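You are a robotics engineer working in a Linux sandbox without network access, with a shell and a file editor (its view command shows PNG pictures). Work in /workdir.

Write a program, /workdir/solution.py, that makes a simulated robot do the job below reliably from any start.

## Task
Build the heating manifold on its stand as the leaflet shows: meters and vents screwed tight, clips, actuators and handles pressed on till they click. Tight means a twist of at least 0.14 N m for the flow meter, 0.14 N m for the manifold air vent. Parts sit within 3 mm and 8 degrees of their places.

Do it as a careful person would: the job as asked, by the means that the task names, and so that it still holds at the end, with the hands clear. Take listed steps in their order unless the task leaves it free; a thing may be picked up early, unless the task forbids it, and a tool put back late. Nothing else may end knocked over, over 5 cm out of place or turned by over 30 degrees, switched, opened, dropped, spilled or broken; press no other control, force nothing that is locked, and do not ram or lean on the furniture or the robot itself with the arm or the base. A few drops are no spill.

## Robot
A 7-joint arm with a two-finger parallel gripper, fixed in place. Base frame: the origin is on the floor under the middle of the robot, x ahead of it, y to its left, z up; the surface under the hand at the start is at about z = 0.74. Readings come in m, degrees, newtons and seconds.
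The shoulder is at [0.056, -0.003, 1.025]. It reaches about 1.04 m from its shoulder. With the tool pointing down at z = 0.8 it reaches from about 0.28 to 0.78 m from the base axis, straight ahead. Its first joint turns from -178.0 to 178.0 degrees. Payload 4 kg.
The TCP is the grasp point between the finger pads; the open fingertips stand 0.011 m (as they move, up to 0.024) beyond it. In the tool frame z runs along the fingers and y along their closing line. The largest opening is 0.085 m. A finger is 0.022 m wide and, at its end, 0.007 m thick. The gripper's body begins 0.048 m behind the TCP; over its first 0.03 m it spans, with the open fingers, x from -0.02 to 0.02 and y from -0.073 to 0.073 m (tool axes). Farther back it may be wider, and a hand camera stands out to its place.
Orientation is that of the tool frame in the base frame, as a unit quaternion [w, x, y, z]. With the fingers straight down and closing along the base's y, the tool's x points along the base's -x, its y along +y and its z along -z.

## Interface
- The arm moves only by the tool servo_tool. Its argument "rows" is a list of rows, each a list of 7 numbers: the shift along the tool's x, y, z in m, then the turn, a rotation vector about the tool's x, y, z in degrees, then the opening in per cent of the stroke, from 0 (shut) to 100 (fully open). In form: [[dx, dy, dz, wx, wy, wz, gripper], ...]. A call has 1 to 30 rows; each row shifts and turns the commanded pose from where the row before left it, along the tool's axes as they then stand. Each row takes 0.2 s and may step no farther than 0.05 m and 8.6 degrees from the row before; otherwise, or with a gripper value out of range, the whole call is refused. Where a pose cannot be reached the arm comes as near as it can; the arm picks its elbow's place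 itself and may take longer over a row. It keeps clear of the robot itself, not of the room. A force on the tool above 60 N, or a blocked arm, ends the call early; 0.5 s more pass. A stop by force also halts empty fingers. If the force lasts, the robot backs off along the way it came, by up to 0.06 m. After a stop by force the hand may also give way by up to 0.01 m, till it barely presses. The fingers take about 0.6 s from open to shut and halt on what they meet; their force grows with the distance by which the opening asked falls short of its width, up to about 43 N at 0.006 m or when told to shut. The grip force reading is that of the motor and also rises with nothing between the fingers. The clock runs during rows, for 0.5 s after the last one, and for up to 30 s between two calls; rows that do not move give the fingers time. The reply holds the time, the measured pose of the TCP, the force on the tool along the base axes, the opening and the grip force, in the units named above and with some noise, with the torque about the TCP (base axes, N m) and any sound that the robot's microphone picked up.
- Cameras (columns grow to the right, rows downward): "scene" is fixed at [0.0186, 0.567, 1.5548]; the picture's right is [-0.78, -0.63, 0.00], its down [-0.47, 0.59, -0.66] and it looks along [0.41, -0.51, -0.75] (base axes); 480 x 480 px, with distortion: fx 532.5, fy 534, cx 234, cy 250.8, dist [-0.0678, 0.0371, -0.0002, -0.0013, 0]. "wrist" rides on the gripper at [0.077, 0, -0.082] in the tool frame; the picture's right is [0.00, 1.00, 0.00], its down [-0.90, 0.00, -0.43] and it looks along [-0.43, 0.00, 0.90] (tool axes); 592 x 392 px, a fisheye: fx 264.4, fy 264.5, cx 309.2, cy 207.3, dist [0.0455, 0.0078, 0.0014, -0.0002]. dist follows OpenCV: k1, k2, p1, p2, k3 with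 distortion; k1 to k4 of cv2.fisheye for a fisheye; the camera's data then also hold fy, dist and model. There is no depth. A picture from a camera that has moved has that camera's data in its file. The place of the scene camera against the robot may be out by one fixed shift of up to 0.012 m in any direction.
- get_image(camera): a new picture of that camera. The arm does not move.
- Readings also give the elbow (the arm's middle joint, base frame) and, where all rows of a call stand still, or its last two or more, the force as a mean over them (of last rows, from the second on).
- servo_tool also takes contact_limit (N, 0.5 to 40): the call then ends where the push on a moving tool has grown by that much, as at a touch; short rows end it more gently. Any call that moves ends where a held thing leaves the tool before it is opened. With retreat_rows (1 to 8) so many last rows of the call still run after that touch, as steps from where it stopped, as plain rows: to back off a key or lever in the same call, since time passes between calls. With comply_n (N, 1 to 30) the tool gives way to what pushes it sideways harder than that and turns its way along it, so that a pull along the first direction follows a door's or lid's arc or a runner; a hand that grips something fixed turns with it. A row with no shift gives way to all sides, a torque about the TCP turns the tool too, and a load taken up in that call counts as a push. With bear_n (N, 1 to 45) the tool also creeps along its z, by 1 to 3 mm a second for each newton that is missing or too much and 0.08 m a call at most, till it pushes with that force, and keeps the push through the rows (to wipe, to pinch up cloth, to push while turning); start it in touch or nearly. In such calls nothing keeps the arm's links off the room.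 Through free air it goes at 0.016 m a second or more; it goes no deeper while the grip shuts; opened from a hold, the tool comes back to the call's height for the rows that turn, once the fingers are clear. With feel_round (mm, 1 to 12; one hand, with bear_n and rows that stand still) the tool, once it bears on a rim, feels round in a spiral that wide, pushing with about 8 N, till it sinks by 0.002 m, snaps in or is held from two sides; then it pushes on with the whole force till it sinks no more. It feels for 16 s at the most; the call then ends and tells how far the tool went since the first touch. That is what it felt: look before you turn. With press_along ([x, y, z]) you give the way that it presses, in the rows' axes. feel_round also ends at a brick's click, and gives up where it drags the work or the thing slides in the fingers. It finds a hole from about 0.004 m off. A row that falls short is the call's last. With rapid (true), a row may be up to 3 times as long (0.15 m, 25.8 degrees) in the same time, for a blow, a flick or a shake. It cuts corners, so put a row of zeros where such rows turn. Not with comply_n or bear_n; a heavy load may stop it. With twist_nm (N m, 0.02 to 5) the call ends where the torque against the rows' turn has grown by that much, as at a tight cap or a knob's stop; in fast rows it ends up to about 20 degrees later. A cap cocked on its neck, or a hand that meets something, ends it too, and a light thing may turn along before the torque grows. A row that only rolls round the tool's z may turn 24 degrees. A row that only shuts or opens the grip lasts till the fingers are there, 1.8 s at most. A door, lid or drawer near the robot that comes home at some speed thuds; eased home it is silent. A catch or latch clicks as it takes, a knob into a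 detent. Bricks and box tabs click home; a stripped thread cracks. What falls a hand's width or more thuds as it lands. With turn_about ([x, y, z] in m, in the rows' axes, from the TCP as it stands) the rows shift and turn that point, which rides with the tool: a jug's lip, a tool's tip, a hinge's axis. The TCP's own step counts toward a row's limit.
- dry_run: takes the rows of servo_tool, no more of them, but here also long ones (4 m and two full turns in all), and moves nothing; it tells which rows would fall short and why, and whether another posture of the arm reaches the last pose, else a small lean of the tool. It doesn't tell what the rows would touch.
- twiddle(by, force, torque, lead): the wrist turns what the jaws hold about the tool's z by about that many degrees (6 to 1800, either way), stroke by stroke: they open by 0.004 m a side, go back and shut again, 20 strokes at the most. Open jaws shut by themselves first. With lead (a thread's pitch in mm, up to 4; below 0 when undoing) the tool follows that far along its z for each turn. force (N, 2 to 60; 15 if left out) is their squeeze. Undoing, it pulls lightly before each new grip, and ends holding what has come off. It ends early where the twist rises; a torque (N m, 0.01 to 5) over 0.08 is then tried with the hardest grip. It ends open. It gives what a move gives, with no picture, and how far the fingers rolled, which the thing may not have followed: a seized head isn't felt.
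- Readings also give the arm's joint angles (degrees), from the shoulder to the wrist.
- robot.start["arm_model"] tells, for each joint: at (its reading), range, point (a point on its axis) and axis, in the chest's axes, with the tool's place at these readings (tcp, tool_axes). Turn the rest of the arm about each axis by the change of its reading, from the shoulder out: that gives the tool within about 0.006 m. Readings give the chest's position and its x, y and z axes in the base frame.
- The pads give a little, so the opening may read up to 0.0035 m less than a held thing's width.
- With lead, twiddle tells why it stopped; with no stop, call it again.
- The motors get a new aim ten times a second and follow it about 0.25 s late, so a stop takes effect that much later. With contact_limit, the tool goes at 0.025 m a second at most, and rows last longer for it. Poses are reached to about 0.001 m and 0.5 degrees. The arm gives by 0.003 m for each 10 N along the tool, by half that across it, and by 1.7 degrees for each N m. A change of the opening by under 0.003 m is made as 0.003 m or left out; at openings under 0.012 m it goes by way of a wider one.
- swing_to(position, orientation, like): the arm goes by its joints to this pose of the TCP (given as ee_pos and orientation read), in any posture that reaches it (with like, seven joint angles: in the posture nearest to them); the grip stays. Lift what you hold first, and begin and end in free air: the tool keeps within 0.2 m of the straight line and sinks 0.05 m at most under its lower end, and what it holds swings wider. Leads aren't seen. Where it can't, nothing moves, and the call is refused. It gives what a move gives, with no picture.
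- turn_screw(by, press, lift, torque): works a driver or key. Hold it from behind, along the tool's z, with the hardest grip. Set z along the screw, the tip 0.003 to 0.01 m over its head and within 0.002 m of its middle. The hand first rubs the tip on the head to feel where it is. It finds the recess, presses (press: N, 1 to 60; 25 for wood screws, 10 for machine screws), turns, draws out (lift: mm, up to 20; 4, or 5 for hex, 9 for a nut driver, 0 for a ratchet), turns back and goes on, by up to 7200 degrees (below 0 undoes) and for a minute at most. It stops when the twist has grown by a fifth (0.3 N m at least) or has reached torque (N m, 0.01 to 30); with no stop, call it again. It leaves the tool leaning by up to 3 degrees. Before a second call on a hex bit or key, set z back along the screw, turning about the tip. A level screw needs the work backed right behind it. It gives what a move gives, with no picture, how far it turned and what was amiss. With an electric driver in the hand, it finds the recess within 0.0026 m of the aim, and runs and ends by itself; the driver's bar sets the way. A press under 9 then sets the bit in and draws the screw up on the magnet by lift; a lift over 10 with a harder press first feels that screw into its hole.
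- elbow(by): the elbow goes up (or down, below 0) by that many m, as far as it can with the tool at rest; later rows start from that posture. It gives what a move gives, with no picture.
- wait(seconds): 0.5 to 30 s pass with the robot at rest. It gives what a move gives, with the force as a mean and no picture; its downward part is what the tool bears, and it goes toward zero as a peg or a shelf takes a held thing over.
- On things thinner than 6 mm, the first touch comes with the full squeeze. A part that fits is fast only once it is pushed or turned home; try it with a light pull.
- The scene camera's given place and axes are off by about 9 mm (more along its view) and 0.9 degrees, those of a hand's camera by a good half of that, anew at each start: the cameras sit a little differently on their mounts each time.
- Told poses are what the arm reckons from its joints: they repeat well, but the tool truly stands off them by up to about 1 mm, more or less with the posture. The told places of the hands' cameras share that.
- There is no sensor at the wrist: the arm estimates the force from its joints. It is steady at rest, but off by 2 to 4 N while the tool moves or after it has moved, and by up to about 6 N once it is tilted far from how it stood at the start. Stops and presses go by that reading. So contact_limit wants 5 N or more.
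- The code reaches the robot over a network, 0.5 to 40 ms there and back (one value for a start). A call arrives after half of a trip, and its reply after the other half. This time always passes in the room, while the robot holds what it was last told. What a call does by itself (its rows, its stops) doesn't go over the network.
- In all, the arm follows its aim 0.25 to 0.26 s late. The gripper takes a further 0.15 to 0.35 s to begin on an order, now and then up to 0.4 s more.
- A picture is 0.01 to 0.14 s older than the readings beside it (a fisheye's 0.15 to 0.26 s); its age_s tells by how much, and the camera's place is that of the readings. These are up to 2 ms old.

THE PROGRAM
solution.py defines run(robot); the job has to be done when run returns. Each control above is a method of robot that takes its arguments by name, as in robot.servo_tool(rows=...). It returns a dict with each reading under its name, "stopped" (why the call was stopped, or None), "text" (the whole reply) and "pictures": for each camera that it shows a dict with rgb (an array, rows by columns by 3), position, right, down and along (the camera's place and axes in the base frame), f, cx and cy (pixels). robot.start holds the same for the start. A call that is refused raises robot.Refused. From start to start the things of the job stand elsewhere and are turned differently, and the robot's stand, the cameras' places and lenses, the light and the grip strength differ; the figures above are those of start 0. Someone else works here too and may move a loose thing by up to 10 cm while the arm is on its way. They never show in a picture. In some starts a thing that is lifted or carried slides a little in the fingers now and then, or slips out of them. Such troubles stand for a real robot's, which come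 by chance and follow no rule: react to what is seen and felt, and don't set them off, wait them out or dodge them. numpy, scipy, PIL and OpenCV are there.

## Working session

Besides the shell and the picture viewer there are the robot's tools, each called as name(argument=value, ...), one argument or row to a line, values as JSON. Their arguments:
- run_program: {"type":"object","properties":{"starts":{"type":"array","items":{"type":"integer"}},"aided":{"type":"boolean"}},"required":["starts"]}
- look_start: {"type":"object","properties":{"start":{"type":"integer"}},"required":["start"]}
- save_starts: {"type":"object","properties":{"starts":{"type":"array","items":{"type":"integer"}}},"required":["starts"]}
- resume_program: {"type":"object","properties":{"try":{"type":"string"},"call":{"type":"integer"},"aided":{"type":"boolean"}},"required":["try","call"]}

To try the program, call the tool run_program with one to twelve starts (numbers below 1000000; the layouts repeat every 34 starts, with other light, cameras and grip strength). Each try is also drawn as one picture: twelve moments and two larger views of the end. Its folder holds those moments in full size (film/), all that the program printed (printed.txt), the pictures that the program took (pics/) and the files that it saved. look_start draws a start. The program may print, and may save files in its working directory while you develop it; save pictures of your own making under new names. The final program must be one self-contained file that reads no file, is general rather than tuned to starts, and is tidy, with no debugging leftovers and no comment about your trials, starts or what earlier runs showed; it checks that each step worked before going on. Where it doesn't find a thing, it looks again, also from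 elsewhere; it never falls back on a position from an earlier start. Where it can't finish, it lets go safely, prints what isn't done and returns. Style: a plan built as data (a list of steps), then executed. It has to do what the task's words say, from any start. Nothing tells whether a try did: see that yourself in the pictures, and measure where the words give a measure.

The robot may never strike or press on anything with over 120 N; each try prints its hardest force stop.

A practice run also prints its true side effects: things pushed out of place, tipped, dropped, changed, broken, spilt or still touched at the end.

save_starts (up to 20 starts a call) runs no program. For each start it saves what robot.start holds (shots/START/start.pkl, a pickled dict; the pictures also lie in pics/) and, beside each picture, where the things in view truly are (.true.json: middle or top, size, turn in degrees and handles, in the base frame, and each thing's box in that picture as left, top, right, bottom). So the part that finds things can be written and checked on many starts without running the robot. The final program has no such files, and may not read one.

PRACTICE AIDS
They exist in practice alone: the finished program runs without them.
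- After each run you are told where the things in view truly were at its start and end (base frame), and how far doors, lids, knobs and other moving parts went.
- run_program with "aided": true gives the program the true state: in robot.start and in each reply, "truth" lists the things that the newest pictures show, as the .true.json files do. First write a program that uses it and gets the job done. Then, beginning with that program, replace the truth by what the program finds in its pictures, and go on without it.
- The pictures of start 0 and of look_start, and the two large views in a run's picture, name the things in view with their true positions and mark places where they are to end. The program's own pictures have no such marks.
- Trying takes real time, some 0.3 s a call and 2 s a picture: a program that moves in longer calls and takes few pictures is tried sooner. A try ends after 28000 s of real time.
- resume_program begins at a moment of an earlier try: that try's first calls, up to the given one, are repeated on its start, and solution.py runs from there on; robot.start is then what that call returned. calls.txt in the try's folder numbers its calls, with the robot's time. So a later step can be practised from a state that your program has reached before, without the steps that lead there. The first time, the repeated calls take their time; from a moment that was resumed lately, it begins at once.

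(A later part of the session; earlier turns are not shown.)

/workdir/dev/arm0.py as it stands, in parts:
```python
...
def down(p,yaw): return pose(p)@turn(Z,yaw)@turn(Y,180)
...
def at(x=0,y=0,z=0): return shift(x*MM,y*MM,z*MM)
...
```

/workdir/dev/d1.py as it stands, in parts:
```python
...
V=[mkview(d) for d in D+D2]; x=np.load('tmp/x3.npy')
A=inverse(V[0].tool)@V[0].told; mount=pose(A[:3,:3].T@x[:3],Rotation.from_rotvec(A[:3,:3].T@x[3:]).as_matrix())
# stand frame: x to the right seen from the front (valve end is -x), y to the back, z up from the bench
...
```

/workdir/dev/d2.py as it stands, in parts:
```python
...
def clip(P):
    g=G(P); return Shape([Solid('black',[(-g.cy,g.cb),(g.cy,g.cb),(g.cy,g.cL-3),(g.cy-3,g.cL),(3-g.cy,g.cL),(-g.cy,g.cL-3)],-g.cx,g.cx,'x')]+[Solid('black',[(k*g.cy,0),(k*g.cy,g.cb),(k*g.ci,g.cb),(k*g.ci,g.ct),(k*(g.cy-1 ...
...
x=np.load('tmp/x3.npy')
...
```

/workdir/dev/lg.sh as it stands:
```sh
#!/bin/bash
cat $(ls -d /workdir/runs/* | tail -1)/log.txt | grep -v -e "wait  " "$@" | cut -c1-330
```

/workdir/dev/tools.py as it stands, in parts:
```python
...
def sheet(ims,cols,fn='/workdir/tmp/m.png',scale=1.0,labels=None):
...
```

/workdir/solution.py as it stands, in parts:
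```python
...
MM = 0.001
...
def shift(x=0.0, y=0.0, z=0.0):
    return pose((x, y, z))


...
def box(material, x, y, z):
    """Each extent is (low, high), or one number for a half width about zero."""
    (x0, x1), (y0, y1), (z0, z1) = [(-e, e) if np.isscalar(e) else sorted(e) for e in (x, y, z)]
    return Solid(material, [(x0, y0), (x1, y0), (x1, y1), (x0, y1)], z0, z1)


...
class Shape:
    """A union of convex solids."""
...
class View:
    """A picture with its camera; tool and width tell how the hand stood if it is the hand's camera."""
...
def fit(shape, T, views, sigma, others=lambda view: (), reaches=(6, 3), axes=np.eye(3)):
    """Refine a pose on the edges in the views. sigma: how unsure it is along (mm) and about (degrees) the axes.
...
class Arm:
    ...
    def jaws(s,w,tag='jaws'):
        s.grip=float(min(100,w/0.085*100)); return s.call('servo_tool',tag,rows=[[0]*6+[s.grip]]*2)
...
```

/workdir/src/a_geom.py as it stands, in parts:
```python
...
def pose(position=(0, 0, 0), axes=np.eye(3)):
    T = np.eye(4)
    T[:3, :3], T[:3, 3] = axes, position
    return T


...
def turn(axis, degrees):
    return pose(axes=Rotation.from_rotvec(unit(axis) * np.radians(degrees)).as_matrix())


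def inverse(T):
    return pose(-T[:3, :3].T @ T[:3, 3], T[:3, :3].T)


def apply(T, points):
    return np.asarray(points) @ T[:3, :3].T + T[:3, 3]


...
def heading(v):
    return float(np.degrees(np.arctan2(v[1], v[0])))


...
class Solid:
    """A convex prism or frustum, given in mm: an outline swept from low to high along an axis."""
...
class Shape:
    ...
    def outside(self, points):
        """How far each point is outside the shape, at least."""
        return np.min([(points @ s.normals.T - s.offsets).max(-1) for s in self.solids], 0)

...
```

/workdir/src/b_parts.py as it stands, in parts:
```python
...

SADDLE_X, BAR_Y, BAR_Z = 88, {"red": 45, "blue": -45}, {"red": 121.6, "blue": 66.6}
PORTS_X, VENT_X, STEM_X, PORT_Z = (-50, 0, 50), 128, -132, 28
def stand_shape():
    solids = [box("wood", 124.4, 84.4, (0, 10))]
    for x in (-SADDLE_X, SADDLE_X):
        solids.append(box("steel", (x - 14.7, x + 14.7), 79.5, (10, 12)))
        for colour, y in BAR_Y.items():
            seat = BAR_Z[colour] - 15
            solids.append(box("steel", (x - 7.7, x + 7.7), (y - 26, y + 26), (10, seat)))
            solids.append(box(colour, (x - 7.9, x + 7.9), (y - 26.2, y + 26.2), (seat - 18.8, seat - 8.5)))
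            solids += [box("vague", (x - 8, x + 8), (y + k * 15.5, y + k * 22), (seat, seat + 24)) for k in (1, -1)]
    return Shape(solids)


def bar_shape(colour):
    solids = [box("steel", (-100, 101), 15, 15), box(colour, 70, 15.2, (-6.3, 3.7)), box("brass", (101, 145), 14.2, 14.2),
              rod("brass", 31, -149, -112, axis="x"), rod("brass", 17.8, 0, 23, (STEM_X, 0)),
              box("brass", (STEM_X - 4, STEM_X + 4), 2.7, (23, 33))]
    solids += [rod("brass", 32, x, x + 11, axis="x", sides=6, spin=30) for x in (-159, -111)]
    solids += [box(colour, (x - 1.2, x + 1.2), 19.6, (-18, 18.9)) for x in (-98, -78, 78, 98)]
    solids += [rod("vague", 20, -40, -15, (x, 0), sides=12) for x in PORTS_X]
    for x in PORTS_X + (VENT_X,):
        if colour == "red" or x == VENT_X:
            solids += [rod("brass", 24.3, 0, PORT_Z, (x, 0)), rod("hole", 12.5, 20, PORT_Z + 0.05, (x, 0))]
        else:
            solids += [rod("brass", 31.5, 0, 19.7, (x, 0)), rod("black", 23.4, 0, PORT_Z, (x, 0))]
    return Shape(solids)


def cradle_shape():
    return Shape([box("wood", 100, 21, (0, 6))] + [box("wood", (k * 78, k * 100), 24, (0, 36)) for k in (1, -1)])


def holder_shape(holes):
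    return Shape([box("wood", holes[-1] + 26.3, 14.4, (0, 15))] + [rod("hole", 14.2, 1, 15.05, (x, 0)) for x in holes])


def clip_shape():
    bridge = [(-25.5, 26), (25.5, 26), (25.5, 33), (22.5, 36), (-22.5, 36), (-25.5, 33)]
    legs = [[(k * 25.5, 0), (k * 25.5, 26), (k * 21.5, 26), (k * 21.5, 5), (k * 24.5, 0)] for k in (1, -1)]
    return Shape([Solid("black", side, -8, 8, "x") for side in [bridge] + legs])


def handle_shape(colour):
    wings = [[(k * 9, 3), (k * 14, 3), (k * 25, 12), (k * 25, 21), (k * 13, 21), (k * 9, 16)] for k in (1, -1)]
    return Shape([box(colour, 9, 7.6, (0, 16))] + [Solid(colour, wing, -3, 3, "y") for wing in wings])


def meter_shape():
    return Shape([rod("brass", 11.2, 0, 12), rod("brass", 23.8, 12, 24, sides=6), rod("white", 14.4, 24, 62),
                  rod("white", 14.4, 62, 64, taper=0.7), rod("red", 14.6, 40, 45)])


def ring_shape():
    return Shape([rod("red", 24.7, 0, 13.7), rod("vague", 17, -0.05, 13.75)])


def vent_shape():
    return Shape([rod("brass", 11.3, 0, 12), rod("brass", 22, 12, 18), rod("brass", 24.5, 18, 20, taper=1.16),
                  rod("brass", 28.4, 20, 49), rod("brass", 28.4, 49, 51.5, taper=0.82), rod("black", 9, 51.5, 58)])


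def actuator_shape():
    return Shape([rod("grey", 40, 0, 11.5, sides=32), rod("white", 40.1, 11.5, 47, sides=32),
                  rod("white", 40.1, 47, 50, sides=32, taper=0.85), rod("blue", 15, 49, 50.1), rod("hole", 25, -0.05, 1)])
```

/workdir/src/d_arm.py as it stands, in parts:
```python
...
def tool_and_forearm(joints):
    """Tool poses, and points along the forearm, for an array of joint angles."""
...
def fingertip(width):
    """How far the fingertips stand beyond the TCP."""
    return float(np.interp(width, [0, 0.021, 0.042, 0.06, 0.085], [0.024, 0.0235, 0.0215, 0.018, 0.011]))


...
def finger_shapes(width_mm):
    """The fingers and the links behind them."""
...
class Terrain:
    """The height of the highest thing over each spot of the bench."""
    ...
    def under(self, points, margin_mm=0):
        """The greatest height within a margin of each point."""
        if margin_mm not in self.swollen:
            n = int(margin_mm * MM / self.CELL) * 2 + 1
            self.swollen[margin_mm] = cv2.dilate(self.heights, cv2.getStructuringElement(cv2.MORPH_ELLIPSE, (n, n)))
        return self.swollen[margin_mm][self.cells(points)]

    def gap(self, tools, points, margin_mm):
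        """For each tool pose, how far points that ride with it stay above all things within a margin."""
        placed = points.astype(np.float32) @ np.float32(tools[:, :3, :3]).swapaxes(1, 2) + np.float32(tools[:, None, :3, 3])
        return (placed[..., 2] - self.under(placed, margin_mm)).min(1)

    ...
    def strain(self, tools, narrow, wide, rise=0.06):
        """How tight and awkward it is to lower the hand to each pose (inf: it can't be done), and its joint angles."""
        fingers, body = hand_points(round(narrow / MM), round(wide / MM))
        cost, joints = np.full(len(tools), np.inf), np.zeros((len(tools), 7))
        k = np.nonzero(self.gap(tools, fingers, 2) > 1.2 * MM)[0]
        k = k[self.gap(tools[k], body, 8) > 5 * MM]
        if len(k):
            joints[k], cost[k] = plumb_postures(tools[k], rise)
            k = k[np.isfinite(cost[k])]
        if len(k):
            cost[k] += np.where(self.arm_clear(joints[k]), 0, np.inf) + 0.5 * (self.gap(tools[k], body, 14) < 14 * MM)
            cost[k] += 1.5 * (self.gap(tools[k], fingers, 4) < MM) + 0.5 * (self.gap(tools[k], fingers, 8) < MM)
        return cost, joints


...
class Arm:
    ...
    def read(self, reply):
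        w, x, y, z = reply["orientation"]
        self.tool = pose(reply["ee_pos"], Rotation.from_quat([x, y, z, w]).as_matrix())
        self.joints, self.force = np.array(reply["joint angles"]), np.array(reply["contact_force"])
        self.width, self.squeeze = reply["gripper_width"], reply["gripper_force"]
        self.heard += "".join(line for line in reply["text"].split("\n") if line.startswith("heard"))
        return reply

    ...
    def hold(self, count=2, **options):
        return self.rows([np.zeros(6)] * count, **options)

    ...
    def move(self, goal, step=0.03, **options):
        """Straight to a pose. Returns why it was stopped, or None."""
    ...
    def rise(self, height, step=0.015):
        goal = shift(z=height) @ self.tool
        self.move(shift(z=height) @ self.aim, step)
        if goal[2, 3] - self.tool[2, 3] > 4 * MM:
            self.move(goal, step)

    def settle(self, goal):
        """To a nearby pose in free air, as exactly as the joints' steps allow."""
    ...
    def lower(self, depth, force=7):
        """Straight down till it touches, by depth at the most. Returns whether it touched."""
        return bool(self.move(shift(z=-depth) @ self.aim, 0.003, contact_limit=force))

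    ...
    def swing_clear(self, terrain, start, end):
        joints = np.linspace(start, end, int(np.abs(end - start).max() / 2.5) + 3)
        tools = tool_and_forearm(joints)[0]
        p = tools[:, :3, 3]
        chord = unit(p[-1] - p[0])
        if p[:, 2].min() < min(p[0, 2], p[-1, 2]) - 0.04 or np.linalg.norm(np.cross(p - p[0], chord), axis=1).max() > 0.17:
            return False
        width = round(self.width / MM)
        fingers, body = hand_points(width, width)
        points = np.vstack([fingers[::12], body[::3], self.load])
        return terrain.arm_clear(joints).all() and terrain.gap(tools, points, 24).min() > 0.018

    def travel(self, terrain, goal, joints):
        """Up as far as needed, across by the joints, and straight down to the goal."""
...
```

```bash
cd /workdir && python3 - <<'EOF'
s=open('dev/d1.py').read()
s=s.replace("A=inverse(V[0].tool)@V[0].told; mount=pose(A[:3,:3].T@x[:3],Rotation.from_rotvec(A[:3,:3].T@x[3:]).as_matrix())","mount=CAMERA@pose(np.array([3.03,0.1,6.01])*MM,Rotation.from_rotvec([-0.06,-0.08,0.25],degrees=True).as_matrix())")
open('dev/d1.py','w').write(s)
EOF
sed -n 12,26p dev/d1.py | cut -c1-420; python3 -m dev.d1; sed -n 30,50p dev/d2.py | cut -c1-300;  python3 -m dev.d2
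```

```text
        xs=lambda w:(k*g.sx-w,k*g.sx+w)
        s.append(box('steel',xs(g.sw),(g.sy0,g.sy1),(g.bh,g.bh+g.sh)))
        for y,h,m in ((g.yf,g.hf,'blue'),(g.yb,g.hb,'red')):
            s.append(box('steel',xs(g.px),(y-g.pw,y+g.pw),(g.bh,h)))
            s.append(box(m,xs(g.px+.2),(y-g.pw-.2,y+g.pw+.2),(h-g.b0,h-g.b1)))
            for j in (1,-1): s.append(box('vague',xs(g.px+1),(y+j*15,y+j*24),(h,h+24)))
    return Shape(s)
def bar(P,col):
    g=type('G',(),P); s=[box('steel',(-100,g.e0),g.tube,g.tube),box('brass',(g.e0,g.e1),g.ew,g.ew),rod('brass',g.vd,g.v1,g.v2,axis='x'),
      rod('brass',g.vh,g.v0,g.v1,axis='x',sides=6,spin=30),rod('brass',g.vh,g.v2,-100,axis='x',sides=6,spin=30),rod('brass',g.std,0,g.sth,(g.stx,0)),box('brass',(g.stx-g.stw,g.stx+g.stw),g.stv,(g.sth,g.stt)),
      box(col,g.sl,g.tube+.2,(g.sz0,g.sz1)),rod('brass',g.pd,0,g.vph,(g.vx,0)),rod('hole',g.hd,20,g.vph+.05,(g.vx,0))]
    for c in (g.c0,g.c1,-g.c0,-g.c1): s.append(box(col,(c-g.ct,c+g.ct),g.cw,(g.cz0,g.cz1)))
    for x in (-g.pitch,0,g.pitch):
        s.append(rod('vague',20,-36,-15,(x,0)))
        if col=='red': s+=[rod('brass',g.pd,0,g.ph,(x,0)),rod('hole',g.hd,20,g.ph+.05,(x,0))]
mount [ 74.32   3.03 -76.62] [-0.06 -0.08  0.25]
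stand sup 0.39 19662 origin [524.42 -49.08 740.  ] centre [524.42 -49.08 802.5 ] ypr [-89.93   0.    -0.  ]
flow sup 0.42 5293 origin [334.74 135.12 787.93] centre [334.73 143.12 786.93] ypr [-89.93  -0.     0.  ]
ret sup 0.41 5337 origin [ 335.23 -244.33  786.88] centre [ 335.21 -236.33  785.88] ypr [-89.84  -0.     0.  ]
cr sup nan 0 origin [335.  134.5 740. ] centre [335.  134.5 757. ] ypr [-90.   0.   0.]
cr sup nan 0 origin [ 335.  -245.5  740. ] centre [ 335.  -245.5  757. ] ypr [-90.   0.   0.]
{}
mount [ 74.1    3.16 -76.32] [-0.02 -0.08  0.23]
stand sup 0.59 19897 origin [524.31 -49.16 740.  ] centre [524.31 -49.16 805.08] ypr [-89.94   0.    -0.  ]
flow sup 0.60 5071 origin [334.49 135.16 789.08] centre [334.48 141.8  786.4 ] ypr [-89.94  -0.     0.  ]
ret sup 0.55 5272 origin [ 334.91 -244.28  788.95] centre [ 334.89 -237.64  786.27] ypr [-89.88  -0.     0.  ]
cr sup nan 0 origin [335.  134.5 740. ] centre [335.  134.5 757. ] ypr [-90.   0.   0.]
cr sup nan 0 origin [ 335.  -245.5  740. ] centre [ 335.  -245.5  757. ] ypr [-90.   0.   0.]
{'bx': 124.43, 'by': 84.56, 'bh': 10.1, 'sx': 87.9, 'sw': 14.67, 'sy0': -79.55, 'sy1': 79.49, 'sh': 2.1, 'yf': -44.95, 'yb': 45.21, 'pw': 25.89, 'px': 7.59, 'hf': 51.19, 'hb': 106.17, 'b0': 19.0, 'c0': 77.94, 'c1': 98.01, 'ct': 1.04, 'cw': 19.68, 'cz1': 17.47, 'pitch': 49.94, 'pd': 23.96, 'ph': 26.51, 'hd': 12.46, 'vx': 127.89, 'e0': 98.31, 'e1': 144.97, 'ew': 14.27, 'stx': -131.82, 'std': 17.52, 'sth': 21.7, 'stw': 3.7, 'stv': 2.71, 'stt': 30.69, 'v0': -158.27, 'v1': -144.36, 'v2': -110.86, 'vd': 35.06, 'vh': 30.7, 'ad': 31.34, 'ah': 18.45, 'gd': 23.82, 'gh': 25.83, 'sz0': -8.27, 'sz1': 1.75, 'sl': 69.91, 'vph': 26.7}
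dict(name='clip',make=clip,T=lying(clip,(.553,.4,.748),-95),dof=up,views=[32,33,34,35]),
dict(name='ring',make=ring,T=pose((.395,.444,.74)),dof=up,views=[36,37]),
dict(name='ring',make=ring,T=pose((.273,.042,.74)),dof=up,views=[56+20,56+21,56+22]),
dict(name='act',make=act,T=lying(act,(.62,-.363,.76),-2),dof=up,views=[42,43,44,45]),
dict(name='blue',make=lambda P:handle(P,'blue'),T=lying(lambda P:handle(P,'blue'),(.5455,-.422,.748),12,90,X),dof=up,views=[46,47,48,49]),
dict(name='red',make=lambda P:handle(P,'red'),T=lying(lambda P:handle(P,'red'),(.4035,-.249,.748),-46,90,X),dof=up,views=[50,51,52,53]),
dict(name='h2',make=lambda P:holder(P,2),T=pose((.472,.325,.74))@turn(Z,90),dof=up,views=[38,39]),
dict(name='h3',make=lambda P:holder(P,3),T=pose((.604,.214,.74))@turn(Z,100),dof=up,views=[40,41,16]),
]
from dev.tools import plane,mkcam
x=np.load('tmp/x3.npy')
if __name__=='__main__':
    objs[-2]['T']=pose((.4735,.3075,.74))@turn(Z,90); objs[-1]['T']=pose((.595,.2,.74))@turn(Z,98)
    P,mount=fitall(objs,V,P,[],mount,False,(16,10,6),False)
    P,mount=fitall(objs,V,P,[k for k in P if k not in ('mL','vL','aL','cL','ri','px','pt','pl','pth')],mount,False,(8,6,4,3,3,3))
    B=[(o['make'](P),o['T']) for o in objs]
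    ims=[overlay(V[o['views'][j]],B,k,4,330,[fingers(V[o['views'][j]])]) for k,o in enumerate(objs) for j in (0,1) if k not in (1,5)]
    sheet(ims,6)
mount [ 74.1    3.16 -76.32] [-0.02 -0.08  0.23]
meter sup 0.70 713 origin [462.22 131.39 755.08] centre [488.66 149.01 751.18] ypr [123.68   0.    97.  ]
meter sup 0.63 1102 origin [660.44 161.87 754.96] centre [658.81 130.15 751.06] ypr [-2.95 -0.   97.  ]
vent sup 0.53 731 origin [734.43 240.47 755.29] centre [722.14 214.2  755.29] ypr [-115.07   90.      0.  ]
clip sup 0.34 941 origin [553.03 418.53 748.7 ] centre [551.73 400.58 748.7 ] ypr [-94.17  90.     0.  ]
ring sup 0.83 148 origin [393.76 444.08 740.46] centre [393.76 444.08 747.22] ypr [ 7.61 -0.    0.  ]
ring sup 0.80 158 origin [272.29  42.22 741.72] centre [272.29  42.22 748.48] ypr [-2.19  0.   -0.  ]
act sup 0.71 1212 origin [ 594.39 -361.39  760.39] centre [ 619.37 -362.4   760.39] ypr [-2.31 90.    0.  ]
blue sup 0.63 631 origin [ 544.65 -413.21  749.35] centre [ 546.85 -423.37  749.35] ypr [12.23  0.   90.  ]
red sup 0.65 457 origin [ 412.15 -243.29  749.  ] centre [ 404.66 -250.49  749.  ] ypr [-46.11   0.    90.  ]
h2 sup 0.09 546 origin [471.35 309.4  742.5 ] centre [471.35 309.4  749.44] ypr [90.19 -0.   -0.  ]
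h3 sup 0.67 807 origin [594.45 205.27 742.66] centre [594.45 205.27 749.6 ] ypr [89.99 -0.   -0.  ]
{'msd': 10.96, 'mh0': 12.03, 'mh1': 23.94, 'mhd': 23.77, 'mtd': 14.42, 'mr0': 39.77, 'mr1': 44.86, 'vsd': 11.33, 'vh0': 12.14, 'vh1': 17.32, 'vb1': 50.09, 'vbd': 28.29, 'vcd': 8.37, 'vhd': 21.5, 'ad': 40.17, 'ab': 11.52, 'ac': 2.9, 'rd': 24.75, 'rh': 13.45, 'cx': 8.15, 'cy': 25.36, 'ci': 22.09, 'cb': 25.43, 'ct': 0.81, 'hx': 8.96, 'hy': 7.66, 'hz': 15.69, 'wx': 24.89, 'wy': 2.77, 'w0': 2.69, 'w1': 20.79, 'wa': 14.11, 'wb': 11.68, 'wc': 12.57, 'k1': 45.03, 'k2': 80.63, 'kw': 14.38, 'kh': 13.94, 'kd': 14.08, 'kp': 25.89, 'kq': 54.58}
```

```bash
cd /workdir && python3 - <<'EOF'
p='/workdir/src/b_parts.py'; s=open(p).read()
s=s.replace('{"red": 121.6, "blue": 66.6}','{"red": 122, "blue": 67}').replace("seat = BAR_Z[colour] - 15","seat = BAR_Z[colour] - 16")
s=s.replace('box("steel", (-100, 101), 15, 15), box(colour, 70, 15.2, (-6.3, 3.7))','box("steel", (-100, 101), 15.6, 15.6), box(colour, 70, 15.8, (-6.3, 3.7))')
s=s.replace('''Solid("black", side, -8, 8, "x")''','''Solid("black", side, -8, 8, "y")''')
s+='''LYING, UPSIDE_DOWN = turn(X, 90), turn(X, 180)


@dataclass(eq=False)
class Kind:
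    name: str
    shape: Shape
    count: int = 1
    spins: int = 1                      # in how many turns about its z it is the same
    rests: tuple = (np.eye(4),)         # the ways in which it lies on a level top
    grips: tuple = ()                   # closing axis, grip point (mm) and width (mm), the surest first
    stands: bool = True                 # whether its first rest is upright

    def resting(self, rest, place, yaw=0.0):
        """Its pose with its middle over a place on a level top."""
        corners = apply(rest, self.shape.corners)
        return pose(place) @ turn(Z, yaw) @ pose(-np.r_[apply(rest, self.shape.centre)[:2], corners[:, 2].min()]) @ rest


def across(width, heights, axis=X):
    return tuple((axis, (0, 0, z), width) for z in heights)


def bar_kind(name, colour, balance):
    return Kind(name, bar_shape(colour), grips=tuple((Y, (balance + x, 0, 2), 32) for x in (0, -8, 8, -16, 16, -26, 26)))


STAND = Kind("stand", stand_shape())
CRADLE = Kind("cradle", cradle_shape(), 2, 2)
HOLDERS = [Kind("holder", holder_shape(holes), 1, 2) for holes in ((-60, 0, 60), (-30, 30))]
BARS = {"red": bar_kind("flow bar", "red", -12), "blue": bar_kind("return bar", "blue", -12)}
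HANDLES = {colour: Kind(colour + " handle", handle_shape(colour), 1, 2, (np.eye(4), LYING, UPSIDE_DOWN),
                        across(50, [16]) + across(15.5, [9], Y) + across(16, [8], Z)) for colour in BARS}
CLIP = Kind("saddle clip", clip_shape(), 4, 2, (np.eye(4), LYING, UPSIDE_DOWN, turn(Y, 90)),
            across(51, [27, 21]) + across(16, [31], Y) + across(10, [31], Z))
METER = Kind("flow meter", meter_shape(), 3, 24, (turn(X, 97), turn(X, 84)),
             across(14.4, [40, 46, 52]) + across(64, [32], Z), stands=False)
RING = Kind("lock ring", ring_shape(), 3, 24, (np.eye(4), LYING), across(25, [7]) + across(14, [7], Z))
VENT = Kind("air vent", vent_shape(), 2, 24, (LYING,), across(28.4, [36, 42, 30]) + across(58, [29], Z), stands=False)
ACTUATOR = Kind("actuator", actuator_shape(), 3, 24, (np.eye(4), LYING, UPSIDE_DOWN),
                across(40, [30, 37, 23]) + across(50, [25], Z))
SMALL_KINDS = [ACTUATOR, VENT, METER, *HANDLES.values(), RING, CLIP]


@dataclass(eq=False)
class Thing:
    kind: Kind
    T: np.ndarray
    loose: bool = True

    @property
    def body(self):
        return self.kind.shape, self.T

    @property
    def centre(self):
        return apply(self.T, self.kind.shape.centre)
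'''
s=s.replace("\n\nLYING","\n\n\nLYING") if "\n\n\nLYING" not in s else s
open(p,'w').write(s)
EOF
cat > src/e_plan.py <<'EOF'


# ---------------------------------------------------------------- choosing grasps and places

MOST_LEAN = 58
PLAY = 6 * MM


@dataclass
class Grasp:
    """The tool's pose in the part's frame, the part's width there, and how the hand gets to it where the part lies."""
    G: np.ndarray
    width: float
    cost: float
    opening: float = 0.0
    joints: np.ndarray = None


@dataclass
class Move:
    """A grasp, and the pose to which the part is taken with it."""
    grasp: Grasp
    T: np.ndarray
    joints: np.ndarray
    cost: float


@functools.lru_cache(None)
def grasp_table(kind):
    """All grasps that the part's own shape allows: tool poses, widths, costs and a number for each attitude."""
    rows = []
    for rank, (axis, point, width) in enumerate(kind.grips):
        side = X if axis is Z else np.cross(axis, -Z)
        fingers, links = finger_shapes(round(width + 3))
        skin, tip = kind.shape.skin(4), fingertip(width * MM) / MM
        for pitch, roll in itertools.product(range(0, 360, 5), (0, 180)):
            attitude = at(*point) @ pose(axes=np.c_[side, axis, np.cross(side, axis)]) @ turn(Y, pitch) @ turn(Z, roll)
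            for depth, offset in itertools.product((3, 5, 8, 12), (0, -3, 3, -6, 6)):
                G = attitude @ at(offset, 0, depth - tip)
                inside = apply(inverse(G), skin)
                if inside[:, 2].min() > -0.04 and fingers.outside(inside).min() > 0 and links.outside(inside).min() > 0:
                    cost = 0.15 * rank + 3 / min(depth, 11 - abs(offset)) + 0.03 * abs(offset) - 0.01 * depth
                    rows.append((G, width * MM, cost, pitch + roll / 180 + 400 * round(width)))
    G, width, cost, attitude = (np.array(column) for column in zip(*rows))
    spins = np.array([turn(Z, 360 * k / kind.spins) for k in range(kind.spins)])
    return ((spins[:, None] @ G).reshape(-1, 4, 4), np.tile(width, kind.spins), np.tile(cost, kind.spins),
            (attitude * kind.spins + np.arange(kind.spins)[:, None]).ravel().astype(int))


def lean_of(axes):
    """The angle between the tool's z and straight down, for an array of poses."""
    return np.degrees(np.arccos(-axes[..., 2, 2].clip(-1, 1)))


def grasps(thing, terrain, off_axis=(0, 180), most=24):
    """The best ways to pick a thing up; off_axis limits the angle between the fingers and the part's own down."""
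    G, width, cost, attitude = grasp_table(thing.kind)
    k = np.nonzero((lean_of(G) >= off_axis[0] - 1) & (lean_of(G) <= off_axis[1] + 1))[0]
    tools = thing.T @ G[k]
    cost = cost[k] + (lean_of(tools) / 60) ** 2 + 4 * np.abs(tools[:, 2, 1])
    order = np.argsort(cost)
    order = order[(lean_of(tools[order]) < MOST_LEAN) & (np.abs(tools[order, 2, 1]) < 0.55)]
    found = {}
    for batch in np.array_split(order, len(order) // 800 + 1):
        for w, play in itertools.product(set(width[k[batch]]), (PLAY, PLAY * 0.6)):
            some = np.array([i for i in batch[width[k[batch]] == w] if attitude[k[i]] not in found], int)
            strain, joints = terrain.strain(tools[some], w, w + 2 * play)
            for j in np.argsort(strain + cost[some])[:np.isfinite(strain).sum()]:
                i = some[j]
                found.setdefault(attitude[k[i]], Grasp(G[k[i]], w, cost[i] + strain[j] + (play < PLAY), w + 2 * play, joints[j]))
        if len(found) >= 2 * most:
            break
    return sorted(found.values(), key=lambda grasp: grasp.cost)[:most]


def moves(picks, goals, costs, terrain):
    """The ways to take the part to one of the goal poses with one of the grasps, the best first."""
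    found = []
    for grasp in picks:
        tools = goals @ grasp.G
        k = np.nonzero((lean_of(tools) < MOST_LEAN) & (np.abs(tools[:, 2, 1]) < 0.55))[0]
        strain, joints = terrain.strain(tools[k], grasp.width, grasp.width + PLAY * 1.4)
        total = grasp.cost + strain + costs[k] + np.abs(joints - grasp.joints).sum(1) / 600
        found += [Move(grasp, goals[k[i]], joints[i], total[i]) for i in np.nonzero(np.isfinite(total))[0]]
    return sorted(found, key=lambda move: move.cost)


def spins_of(kind, T):
    return np.array([T @ turn(Z, 360 * k / kind.spins) for k in range(kind.spins)])


def levelled(kind, T):
    """The same pose of a round part, but named so that its x is level; a ring's z points up."""
    if kind is RING and T[2, 2] < -0.5:
        T = T @ pose(kind.shape.centre) @ UPSIDE_DOWN @ pose(-kind.shape.centre)
    return T @ turn(Z, -heading((T[2, 1], T[2, 0]))) if kind.spins > 2 and abs(T[2, 2]) < 0.8 else T
EOF
python3 - <<'EOF'
p='/workdir/src/d_arm.py'; s=open(p).read()
s=s.replace('''        k = np.nonzero(self.gap(tools, fingers, 2) > 1.2 * MM)[0]
        k = k[self.gap(tools[k], body, 8) > 5 * MM]
''','''        k = np.arange(len(tools))
        for points, margin, least in ((fingers[::25], 2, 1.2), (body[::25], 8, 5), (fingers, 2, 1.2), (body, 8, 5)):
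            k = k[self.gap(tools[k], points, margin) > least * MM]
''')
s=s.replace('''        tools = tool_and_forearm(joints)[0]
        p = tools[:, :3, 3]
''','''        tools = tool_and_forearm(joints)[0]
        p = tools[:, :3, 3]
''')
open(p,'w').write(s)
EOF
python3 - <<'EOF'
from dev.lib import *
for k in SMALL_KINDS+list(BARS.values()):
    t=time.time(); G=grasp_table(k); print(k.name,len(G[0]),round(time.time()-t,1),{round(w*1000):int((G[1]==w).sum()//k.spins) for w in set(G[1])})
S=pose((.5243,-.0492,.74))@turn(Z,-89.94)
te=Terrain([(STAND.shape,S)]+[(BARS[c].shape,S@at(0,BAR_Y[c],BAR_Z[c])) for c in BARS])
for k,r,p,y in ((METER,0,(.4887,.149),124),(CLIP,1,(.466,-.422),-12),(RING,0,(.9,.2),0),(ACTUATOR,1,(.586,-.248),-90)):
    th=Thing(k,k.resting(k.rests[r],(*p,.74),y))
    for oa in ((0,0),(0,58),(0,180)):
        t=time.time(); g=grasps(th,te,oa); print(k.name,oa,len(g),round(time.time()-t,2),[(round(x.cost,2),int(lean_of(th.T@x.G)),round(x.width*1000)) for x in g[:4]])
EOF
```

```text
actuator 273840 2.6 {40: 8530, 50: 2880}
air vent 276480 1.9 {28: 8640, 58: 2880}
flow meter 211776 1.5 {64: 2880, 14: 5944}
red handle 11584 0.7 {50: 2880, 16: 32}
blue handle 11584 0.8 {50: 2880, 16: 32}
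lock ring 138240 0.6 {25: 2880, 14: 2880}
saddle clip 19872 1.4 {51: 5760, 10: 1296, 16: 2880}
flow bar 2740 3.8 {32: 2740}
return bar 2740 3.7 {32: 2740}
flow meter (0, 0) 0 0.01 []
flow meter (0, 58) 4 0.2 [(np.float64(2.76), 41, 14), (np.float64(2.76), 41, 14), (np.float64(3.2), 41, 14), (np.float64(3.2), 41, 14)]
flow meter (0, 180) 24 0.39 [(np.float64(2.15), 31, 14), (np.float64(2.15), 31, 14), (np.float64(2.6), 15, 14), (np.float64(2.6), 15, 14)]
saddle clip (0, 0) 0 0.0 []
saddle clip (0, 58) 8 0.02 [(np.float64(2.0), 34, 51), (np.float64(2.0), 34, 51), (np.float64(2.0), 34, 51), (np.float64(2.0), 34, 51)]
saddle clip (0, 180) 24 0.04 [(np.float64(0.55), 0, 51), (np.float64(0.55), 0, 51), (np.float64(0.55), 0, 51), (np.float64(0.55), 0, 51)]
lock ring (0, 0) 0 0.09 []
lock ring (0, 58) 24 0.69 [(np.float64(1.4), 29, 25), (np.float64(1.4), 30, 25), (np.float64(1.41), 29, 25), (np.float64(1.41), 30, 25)]
lock ring (0, 180) 24 0.7 [(np.float64(1.4), 29, 25), (np.float64(1.4), 30, 25), (np.float64(1.41), 29, 25), (np.float64(1.41), 30, 25)]
actuator (0, 0) 0 0.01 []
actuator (0, 58) 16 0.08 [(np.float64(3.83), 37, 40), (np.float64(3.83), 37, 40), (np.float64(3.83), 37, 40), (np.float64(3.83), 37, 40)]
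actuator (0, 180) 24 0.11 [(np.float64(0.64), 10, 50), (np.float64(0.64), 10, 50), (np.float64(0.64), 10, 50), (np.float64(0.64), 10, 50)]
```

```bash
cd /workdir && python3 - <<'EOF'
p='/workdir/src/e_plan.py'; s=open(p).read()
s=s.replace('''    spins = np.array([turn(Z, 360 * k / kind.spins) for k in range(kind.spins)])
    return ((spins[:, None] @ G).reshape(-1, 4, 4), np.tile(width, kind.spins), np.tile(cost, kind.spins),
            (attitude * kind.spins + np.arange(kind.spins)[:, None]).ravel().astype(int))
''','''    n = max(kind.spins // 2, 1)
    return ((spins_of(kind, np.eye(4))[:n, None] @ G).reshape(-1, 4, 4), np.tile(width, n), np.tile(cost, n),
            (attitude * n + np.arange(n)[:, None]).ravel().astype(int))
''')
open(p,'w').write(s)
p='/workdir/src/b_parts.py'; s=open(p).read()
s=s.replace(" + across(16, [8], Z)) for",") for")
open(p,'w').write(s)
EOF
cat > dev/proxy.py <<'EOF'

import pickle
STD=('time_s','ee_pos','orientation','contact_force','moment','gripper_width','gripper_force','joint angles','elbow','chest position','chest axes','mean force',"joints allow a turn about the tool's z of",'stops so far','truth')
LOG=open('log.txt','w')
def log(*a): print(*a,file=LOG,flush=True)
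class Proxy:
    def __init__(s,robot): s.r=robot; s.start=robot.start; s.Refused=robot.Refused; s.n=0; s.last=robot.start; s.D=[]; s.f=open('pics.pkl','wb')
    def __getattr__(s,name):
        def call(**kw):
            import sys
            f=sys._getframe(1); names=[]
            while f and len(names)<5:
                if f.f_code.co_name not in ('rows','call','<lambda>','<genexpr>'): names.append(f.f_code.co_name)
                f=f.f_back
            who='<'.join(n for n in names[:3])
            try: r=getattr(s.r,name)(**kw)
            except s.Refused as e: log('REFUSED',name,who,e); raise
            s.n+=1
            if name=='get_image':
                pickle.dump(dict(tag=who,pic=r['pictures'][kw['camera']],p=np.array(s.last['ee_pos']),w=s.last['gripper_width'],n=s.n,truth=r.get('truth')),s.f); s.f.flush(); s.D.append(0)
                log(s.n,'PIC',len(s.D)-1,who); return r
            s.last=r
            ex=[l for l in r['text'].split('\n') if l.split(':')[0] not in STD]
            if name!='wait' or ex: log(s.n,name[:5],who,r['time_s'],np.round(np.array(r['ee_pos'])*1000,1),'F',r['contact_force'],'w',r['gripper_width'],r['gripper_force'],*['%s=%s'%x for x in kw.items() if x[0] in('bear_n','feel_round','by')],*[e.replace('the force on the tool changed by as much as was asked','TOUCH').split('; the commanded pose now')[0][:330] for e in ex])
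            return r
        return call
EOF
cat > dev/x0.py <<'EOF'
MOUNT3=pose(np.array([74.1,3.16,-76.32])*MM,CAMERA[:3,:3]@Rotation.from_rotvec([-0.02,-0.08,0.23],degrees=True).as_matrix())
S3=pose((.5243,-.04916,.74))@turn(Z,-89.94)
BAR3={c:S3@at(0,BAR_Y[c],BAR_Z[c]) for c in BAR_Y}
def th(k,r,x,y,yaw): return Thing(k,k.resting(k.rests[r],(x*MM,y*MM,.74),yaw))
LEAF=Shape([Solid('white',[(205,0),(380,0),(380,270)],-260,260,'x'),box('white',900,(500,600),(0,900))])
class Ex:
    def __init__(s,robot):
        s.robot=Proxy(robot); s.arm=Arm(s.robot)
        s.fixed=[Thing(STAND,S3)]+[Thing(BARS[c],BAR3[c]) for c in BARS]+[th(CRADLE,0,335,134.5,90),th(CRADLE,0,335,-245.5,90),th(HOLDERS[0],0,594.5,211.8,90),th(HOLDERS[1],0,471.4,325,90)]
        s.p=dict(r1=th(RING,0,535,243,0),r2=th(RING,0,393.8,444.1,0),r3=th(RING,0,272.3,42.2,0),c1=th(CLIP,1,348,358,44),c2=th(CLIP,1,551.7,400.6,-4.2),c3=th(CLIP,1,465.8,-421.4,-12.7),c4=th(CLIP,1,258,-172,-72),
          m1=th(METER,0,488.7,149,123.7),m2=th(METER,0,658.8,130.2,-3),m3=th(METER,0,675,62,-81),a1=th(ACTUATOR,1,619.4,-362.4,87.7),a2=th(ACTUATOR,1,586,-248,91),a3=th(ACTUATOR,1,688,1,8),
          v1=th(VENT,0,722.1,214.2,335),v2=th(VENT,0,410,238,0),hb=th(HANDLES['blue'],1,546.9,-423.4,12.2),hr=th(HANDLES['red'],1,404.7,-250.5,-46.1))
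    def terrain(s,*without): return Terrain([t.body for t in s.fixed+list(s.p.values()) if t not in without]+[(LEAF,S3)])
    def look(s):
        s.arm.read(s.robot.wait(seconds=0.5)); return View(s.robot.get_image(camera='wrist')['pictures']['wrist'],s.arm.tool[:3,3],s.arm.width,MOUNT3)
    def fingers(s,v): return [(x,v.tool) for x in finger_shapes(round(v.width/MM))]
    def pick(s,t,g):
        a=s.arm; a.jaws(g.opening); P=t.T@g.G; a.travel(s.terrain(),shift(z=.05)@P,g.joints); v=s.look()
        T,q=fit(t.kind.shape,t.T,[v],(3,3,0,0,0,5),s.fingers,(10,5,3)); log('  refit',round(q,2),np.round((apply(T,t.kind.shape.centre)-t.centre)*1000,1)); 
        if q>0.25: t.T=T
        P=t.T@g.G; a.settle(shift(z=.03)@P); a.lower(.03); a.hold(); P=a.tool; a.jaws(max(0,g.width-.012)); a.hold(3); G=inverse(t.T)@P; a.rise(.02,.005); a.rise(.04)
        H=inverse(G); H=shift(y=-(H@inverse(inverse(g.G)))[1,3])@H; return s.inhand(t,H)
    def inhand(s,t,H):
        v=s.look(); T,q=fit(t.kind.shape,v.tool@H,[v],(3,.5,3,.5,8,.5),s.fingers,(8,4,3),v.tool[:3,:3]); H2=inverse(v.tool)@T; c=t.kind.shape.centre
        log('  inhand',round(q,2),np.round((apply(H2,c)-apply(H,c))*1000,1),np.round(Rotation.from_matrix((H2@inverse(H))[:3,:3]).as_rotvec(degrees=True),1)); s.H2=H2
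        s.arm.load=apply(H,t.kind.shape.skin(14)); return H
    def carry(s,t,m,H,above=.02):
        a=s.arm; P=m.T@inverse(H); a.travel(s.terrain(t),shift(z=above+.02)@P,m.joints); s.inhand(t,H); a.settle(shift(z=above)@P); 
        a.lower(above+.004); a.hold(3); log('  set: above goal by',np.round((a.tool[:3,3]-P[:3,3])*1000,1)); t.T=a.tool@H; s.look()
    def release(s,g):
        s.arm.jaws(g.width+.008); s.arm.load=np.zeros((0,3)); s.arm.rise(.06); s.look()
    def best(s,t,goals,oa):
        te=s.terrain(t); m=moves(grasps(t,te,oa),goals,np.zeros(len(goals)),te)[0]
        log('PLAN',t.kind.name,'cost %.1f'%m.cost,'lean',int(lean_of(t.T@m.grasp.G)),int(lean_of(m.T@m.grasp.G)),'w',m.grasp.width,np.round(m.T[:3,3]*1000),np.round(m.grasp.joints),np.round(m.joints)); return m
    def do(s,t,goals,oa,release=True,above=.02):
        m=s.best(t,goals,oa); H=s.pick(t,m.grasp); s.carry(t,m,H,above)
        if release: s.release(m.grasp)
        return m
    def stage(s,t,rest,oa):
        te=s.terrain(t); spots=apply(S3,np.array([(x,y,0) for x in np.arange(-.48,.5,.04) for y in np.arange(-.2,.2,.04)])); r=np.linalg.norm((spots-SHOULDER)[:,:2],axis=1)
        spots=spots[(te.under(spots,60)<BENCH+.001)&(r>.35)&(r<.66)]
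        m=s.do(t,np.array([t.kind.resting(t.kind.rests[rest],p,y) for p in spots[::2] for y in range(0,360,30)]),oa); t.T[2,3]=m.T[2,3]
    def press(s,T,top,forces=(10,15,20,25,30,35,40,45)):
        a=s.arm; te=s.terrain(); tools=np.array([T@at(0,0,top+24)@turn(Z,y)@DOWN for y in range(0,360,90)]); c,q=te.strain(shift(z=.012)@tools,0,0); P=tools[c.argmin()]
        a.jaws(0); a.travel(te,shift(z=.03)@P,q[c.argmin()]); a.settle(shift(z=.015)@P); a.lower(.018,6); a.heard=''; log('  press home z',P[2,3]*1000)
        for f in forces:
            a.hold(8,bear_n=f)
            if a.heard: break
        a.rise(.05); s.look()
EOF
cat > dev/mk.sh <<'EOF'
#!/bin/bash
cd /workdir; cat src/[a-e]_*.py dev/proxy.py dev/x0.py dev/$1.py > solution.py
EOF
cat > dev/x1.py <<'EOF'
def run(robot):
    e=Ex(robot); a=e.arm; p=e.p
    t=p['hr']; e.stage(t,0,(0,58))
    S=BAR3['red']@at(STEM_X,0,23); e.do(t,spins_of(t.kind,S),(0,0)); e.press(S,16)
    t=p['m1']; S=BAR3['red']@at(0,0,16); e.do(t,spins_of(METER,S),(0,58),above=.025)
    t.T=S@at(0,0,(t.T[2,3]-S[2,3])/MM); te=e.terrain(t); g=grasps(t,te,(0,0))[0]; a.jaws(g.opening); P=t.T@g.G; a.travel(e.terrain(),shift(z=.05)@P,g.joints); e.look(); a.settle(shift(z=.03)@P); a.lower(.03); e.look()
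    for i in range(3):
        r=a.read(e.robot.twiddle(by=1080,force=15,torque=0.2,lead=1.5)); log(r['text']); e.look()
EOF
dev/mk.sh x1
cat > dev/sh.py <<'EOF'
import pickle,sys,glob
sys.path.insert(0,'/workdir')
from dev.tools import sheet
def load(run):
    D=[]; f=open(run+'/pics.pkl','rb')
    while True:
        try: D.append(pickle.load(f))
        except Exception: return D
if __name__=='__main__':
    a=sys.argv[1:]; run=sorted(glob.glob('/workdir/runs/*'))[-1]
    if a and '_' in a[0]: run=glob.glob('/workdir/runs/'+a.pop(0)+'*')[0]
    full=a and a[0]=='f' and a.pop(0)
    D=load(run); k=[int(x) for x in a] or range(len(D))
    sheet([D[i]['pic']['rgb'] if full else D[i]['pic']['rgb'][60:380,130:490] for i in k],3 if full else 4,labels=['%d %s'%(i,D[i]['tag'][5:]) for i in k],scale=0.9 if full else 1)
EOF
```

```text
(no output)
```

resume_program(
  try="011_start3",
  call=73,
)

```text
start 3: the program crashed; ended at 214 s after 82 calls; force stops 0; side effects: none; picture: runs/015_start3/film.png
truly, at the start (base frame, m): flow bar middle [0.335, 0.142, 0.782], turned -90.0 degrees; return bar middle [0.335, -0.238, 0.782], turned -90.0 degrees; red lock ring middle [0.535, 0.243, 0.747], turned -87.0 degrees; red lock ring middle [0.395, 0.444, 0.747], turned -52.0 degrees; red lock ring middle [0.273, 0.042, 0.747], turned -9.0 degrees; saddle clip middle [0.348, 0.358, 0.748], turned -46.0 degrees; saddle clip middle [0.553, 0.4, 0.748], turned -95.0 degrees; saddle clip middle [0.466, -0.422, 0.748], turned -103.0 degrees; saddle clip middle [0.258, -0.172, 0.748], turned -162.0 degrees; flow meter middle [0.66, 0.13, 0.751], turned -3.0 degrees; valve actuator middle [0.62, -0.363, 0.76], turned -2.0 degrees; flow meter middle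 [0.675, 0.062, 0.751], turned -81.0 degrees; valve actuator middle [0.688, 0.001, 0.76], turned -82.0 degrees; flow meter middle [0.489, 0.149, 0.751], turned 124.0 degrees; valve actuator middle [0.586, -0.248, 0.76], turned 1.0 degrees; manifold air vent middle [0.723, 0.214, 0.754], turned 65.0 degrees
truly, at the end (base frame, m): flow bar middle [0.57, -0.043, 0.857], turned -90.0 degrees; return bar middle [0.48, -0.043, 0.802], turned -90.0 degrees; red lock ring middle [0.535, 0.243, 0.747], turned -87.0 degrees; red lock ring middle [0.395, 0.444, 0.747], turned -52.0 degrees; red lock ring middle [0.273, 0.042, 0.747], turned -9.0 degrees; saddle clip middle [0.348, 0.358, 0.748], turned -46.0 degrees; saddle clip middle [0.553, 0.4, 0.748], turned -95.0 degrees; saddle clip middle [0.466, -0.422, 0.748], turned -103.0 degrees; saddle clip middle [0.258, -0.172, 0.748], turned -162.0 degrees; flow meter middle [0.66, 0.13, 0.751], turned -3.0 degrees; valve actuator middle [0.62, -0.363, 0.76], turned -2.0 degrees; flow meter middle [0.675, 0.062, 0.751], turned -81.0 degrees; valve actuator middle [0.688, 0.001, 0.76], turned -82.0 degrees; flow meter middle [0.489, 0.149, 0.751], turned 124.0 degrees; valve actuator middle [0.586, -0.248, 0.76], turned 1.0 degrees; manifold air vent middle [0.723, 0.214, 0.754], turned 65.0 degrees
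Traceback (most recent call last):
  File "solution.py", line 908, in run
    t=p['m1']; S=BAR3['red']@at(0,0,16); e.do(t,spins_of(METER,S),(0,58),above=.025)
                                         ~~~~^^^^^^^^^^^^^^^^^^^^^^^^^^^^^^^^^^^^^^^
  File "solution.py", line 890, in do
    m=s.best(t,goals,oa); H=s.pick(t,m.grasp); s.carry(t,m,H,above)
                            ~~~~~~^^^^^^^^^^^
  File "solution.py", line 872, in pick
    a=s.arm; a.jaws(g.opening); P=t.T@g.G; a.travel(s.terrain(),shift(z=.05)@P,g.joints); v=s.look()
                                           ~~~~~~~~^^^^^^^^^^^^^^^^^^^^^^^^^^^^^^^^^^^^^
  File "solution.py", line 732, in travel
    raise Setback("no free way for the arm")
<run_path>.Setback: no free way for the arm
```

```bash
cd /workdir && dev/lg.sh -e "settle" -e "rise" -e "jaws" -e "travel"
```

```text
PLAN red handle cost 3.5 lean 44 45 w 0.05 [ 445. -289.  740.] [-67.  53.  -0. 106. -54.  55. 156.] [-62.  61.   0.  81. -40.  71. -34.]
5 PIC 0 look<pick<do
  refit 0.73 [ 0.1 -0.1  0. ]
7 servo move<lower<pick 106.7 [ 395.3 -260.   764.5] F [-0.1, -2.1, 4.4] w 0.0623 0.0
8 servo hold<pick<do 107.6 [ 395.3 -260.   764.7] F [-0.5, -2.1, 4.4] w 0.0623 0.1
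10 servo hold<pick<do 110.0 [ 395.3 -260.   764.7] F [-0.3, -2.1, 4.3] w 0.0499 39.3
14 PIC 1 look<inhand<pick
  inhand 0.74 [ 0.3  0.  -0.4] [-0.2  0.9  0.2]
18 PIC 2 look<inhand<carry
  inhand 0.38 [0.2 0.1 0.3] [-0.2  5.   0.3]
22 servo move<lower<carry 132.6 [ 436.3 -303.9  764.3] F [-1.0, -1.8, 2.6] w 0.0499 39.9 stopped in row 10: TOUCH
23 servo hold<carry<do 133.7 [ 436.4 -303.8  764.3] F [-0.9, -1.7, 2.4] w 0.0499 39.6
  set: above goal by [0.4 0.3 0.4]
25 PIC 3 look<carry<do
29 PIC 4 look<release<do
PLAN red handle cost 0.4 lean 0 0 w 0.05 [569.  83. 885.] [-37.  44.   0.  99.  -0.  36. -83.] [ 9. 35. -0. 84. -0. 61. -9.]
34 PIC 5 look<pick<do
  refit 0.56 [-0.5 -0.7  0. ]
36 servo move<lower<pick 149.3 [ 444.7 -289.7  764.2] F [-1.7, -0.9, 1.4] w 0.0616 0.2
37 servo hold<pick<do 150.2 [ 444.8 -289.8  764.5] F [-1.9, -1.3, 1.4] w 0.0616 0.0
39 servo hold<pick<do 152.8 [ 444.9 -289.8  764.7] F [-1.6, -1.2, 1.7] w 0.0499 40.0
43 PIC 6 look<inhand<pick
  inhand 0.56 [-1.1  0.1  1.3] [-0.2  2.8  0.2]
47 PIC 7 look<inhand<carry
  inhand 0.54 [-0.8 -0.   0.8] [-0.1  2.9 -0. ]
50 servo move<lower<carry 168.9 [569.6  82.9 911.1] F [-1.5, -1.4, 1.6] w 0.0499 39.7 stopped in row 10: TOUCH
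51 servo hold<carry<do 170.0 [569.7  82.8 911.1] F [-1.3, -1.7, 1.4] w 0.0499 39.6
  set: above goal by [ 0.6 -0.1  1.6]
53 PIC 8 look<carry<do
57 PIC 9 look<release<do
66 servo move<lower<press 189.5 [569.2  82.8 927.7] F [-1.7, -1.6, 3.1] w 0.0 29.7 stopped in row 7: TOUCH
  press home z 925.0
67 servo hold<press<run 191.6 [569.3  82.8 927.2] F [-4.1, -2.0, 10.5] w 0.0 30.8 bear_n=10
68 servo hold<press<run 193.7 [569.3  83.  926.9] F [-5.4, -2.4, 15.5] w 0.0 29.5 bear_n=15
69 servo hold<press<run 195.8 [569.8  84.  924.5] F [-4.5, 0.3, 19.2] w 0.0 29.8 bear_n=20 heard: snap
73 PIC 10 look<press<run
PLAN flow meter cost 3.6 lean 41 55 w 0.014400000000000001 [569. -49. 878.] [ 24.  72.   0.  48.   7. 102.   9.] [  24.   48.   -0.   81.   49.   83. -135.]
```

```bash
cd /workdir && tail -12 runs/015_start3/log.txt | cut -c1-200; python3 dev/sh.py 0 1 2 3 5 6 7 8 9 10
```

```text
71 servo move<rise<press 198.2 [569.3  83.7 974.1] F [0.3, 0.2, 1.7] w 0.0 32.0
73 PIC 10 look<press<run
PLAN flow meter cost 3.6 lean 41 55 w 0.014400000000000001 [569. -49. 878.] [ 24.  72.   0.  48.   7. 102.   9.] [  24.   48.   -0.   81.   49.   83. -135.]
74 servo hold<jaws<pick 202.3 [569.3  83.7 974.2] F [0.5, 0.0, 1.8] w 0.0269 0.1
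75 swing swing<travel<pick 205.9 [ 446.6  100.  1088.5] F [0.1, -0.5, 2.2] w 0.0269 0.1
76 swing swing<travel<pick 207.9 [ 442.   117.2 1088.6] F [-2.5, -1.6, 1.2] w 0.0269 0.1
77 swing swing<travel<pick 209.3 [ 438.9  125.9 1088.8] F [-1.0, -0.9, 4.0] w 0.0269 0.0
78 swing swing<travel<pick 210.3 [ 437.4  130.8 1088.2] F [-1.5, -1.1, 0.9] w 0.0269 0.1
79 swing swing<travel<pick 211.2 [ 436.6  132.8 1089. ] F [-1.7, 0.1, 0.4] w 0.0269 0.1
80 swing swing<travel<pick 212.0 [ 436.2  133.9 1089. ] F [-0.4, -0.1, 0.3] w 0.0269 0.1
81 swing swing<travel<pick 212.8 [ 436.3  133.9 1089. ] F [-0.2, 0.8, 0.4] w 0.0269 0.2
82 swing swing<travel<pick 213.6 [ 436.3  133.9 1089. ] F [-0.4, 1.0, 0.8] w 0.0269 0.1
```

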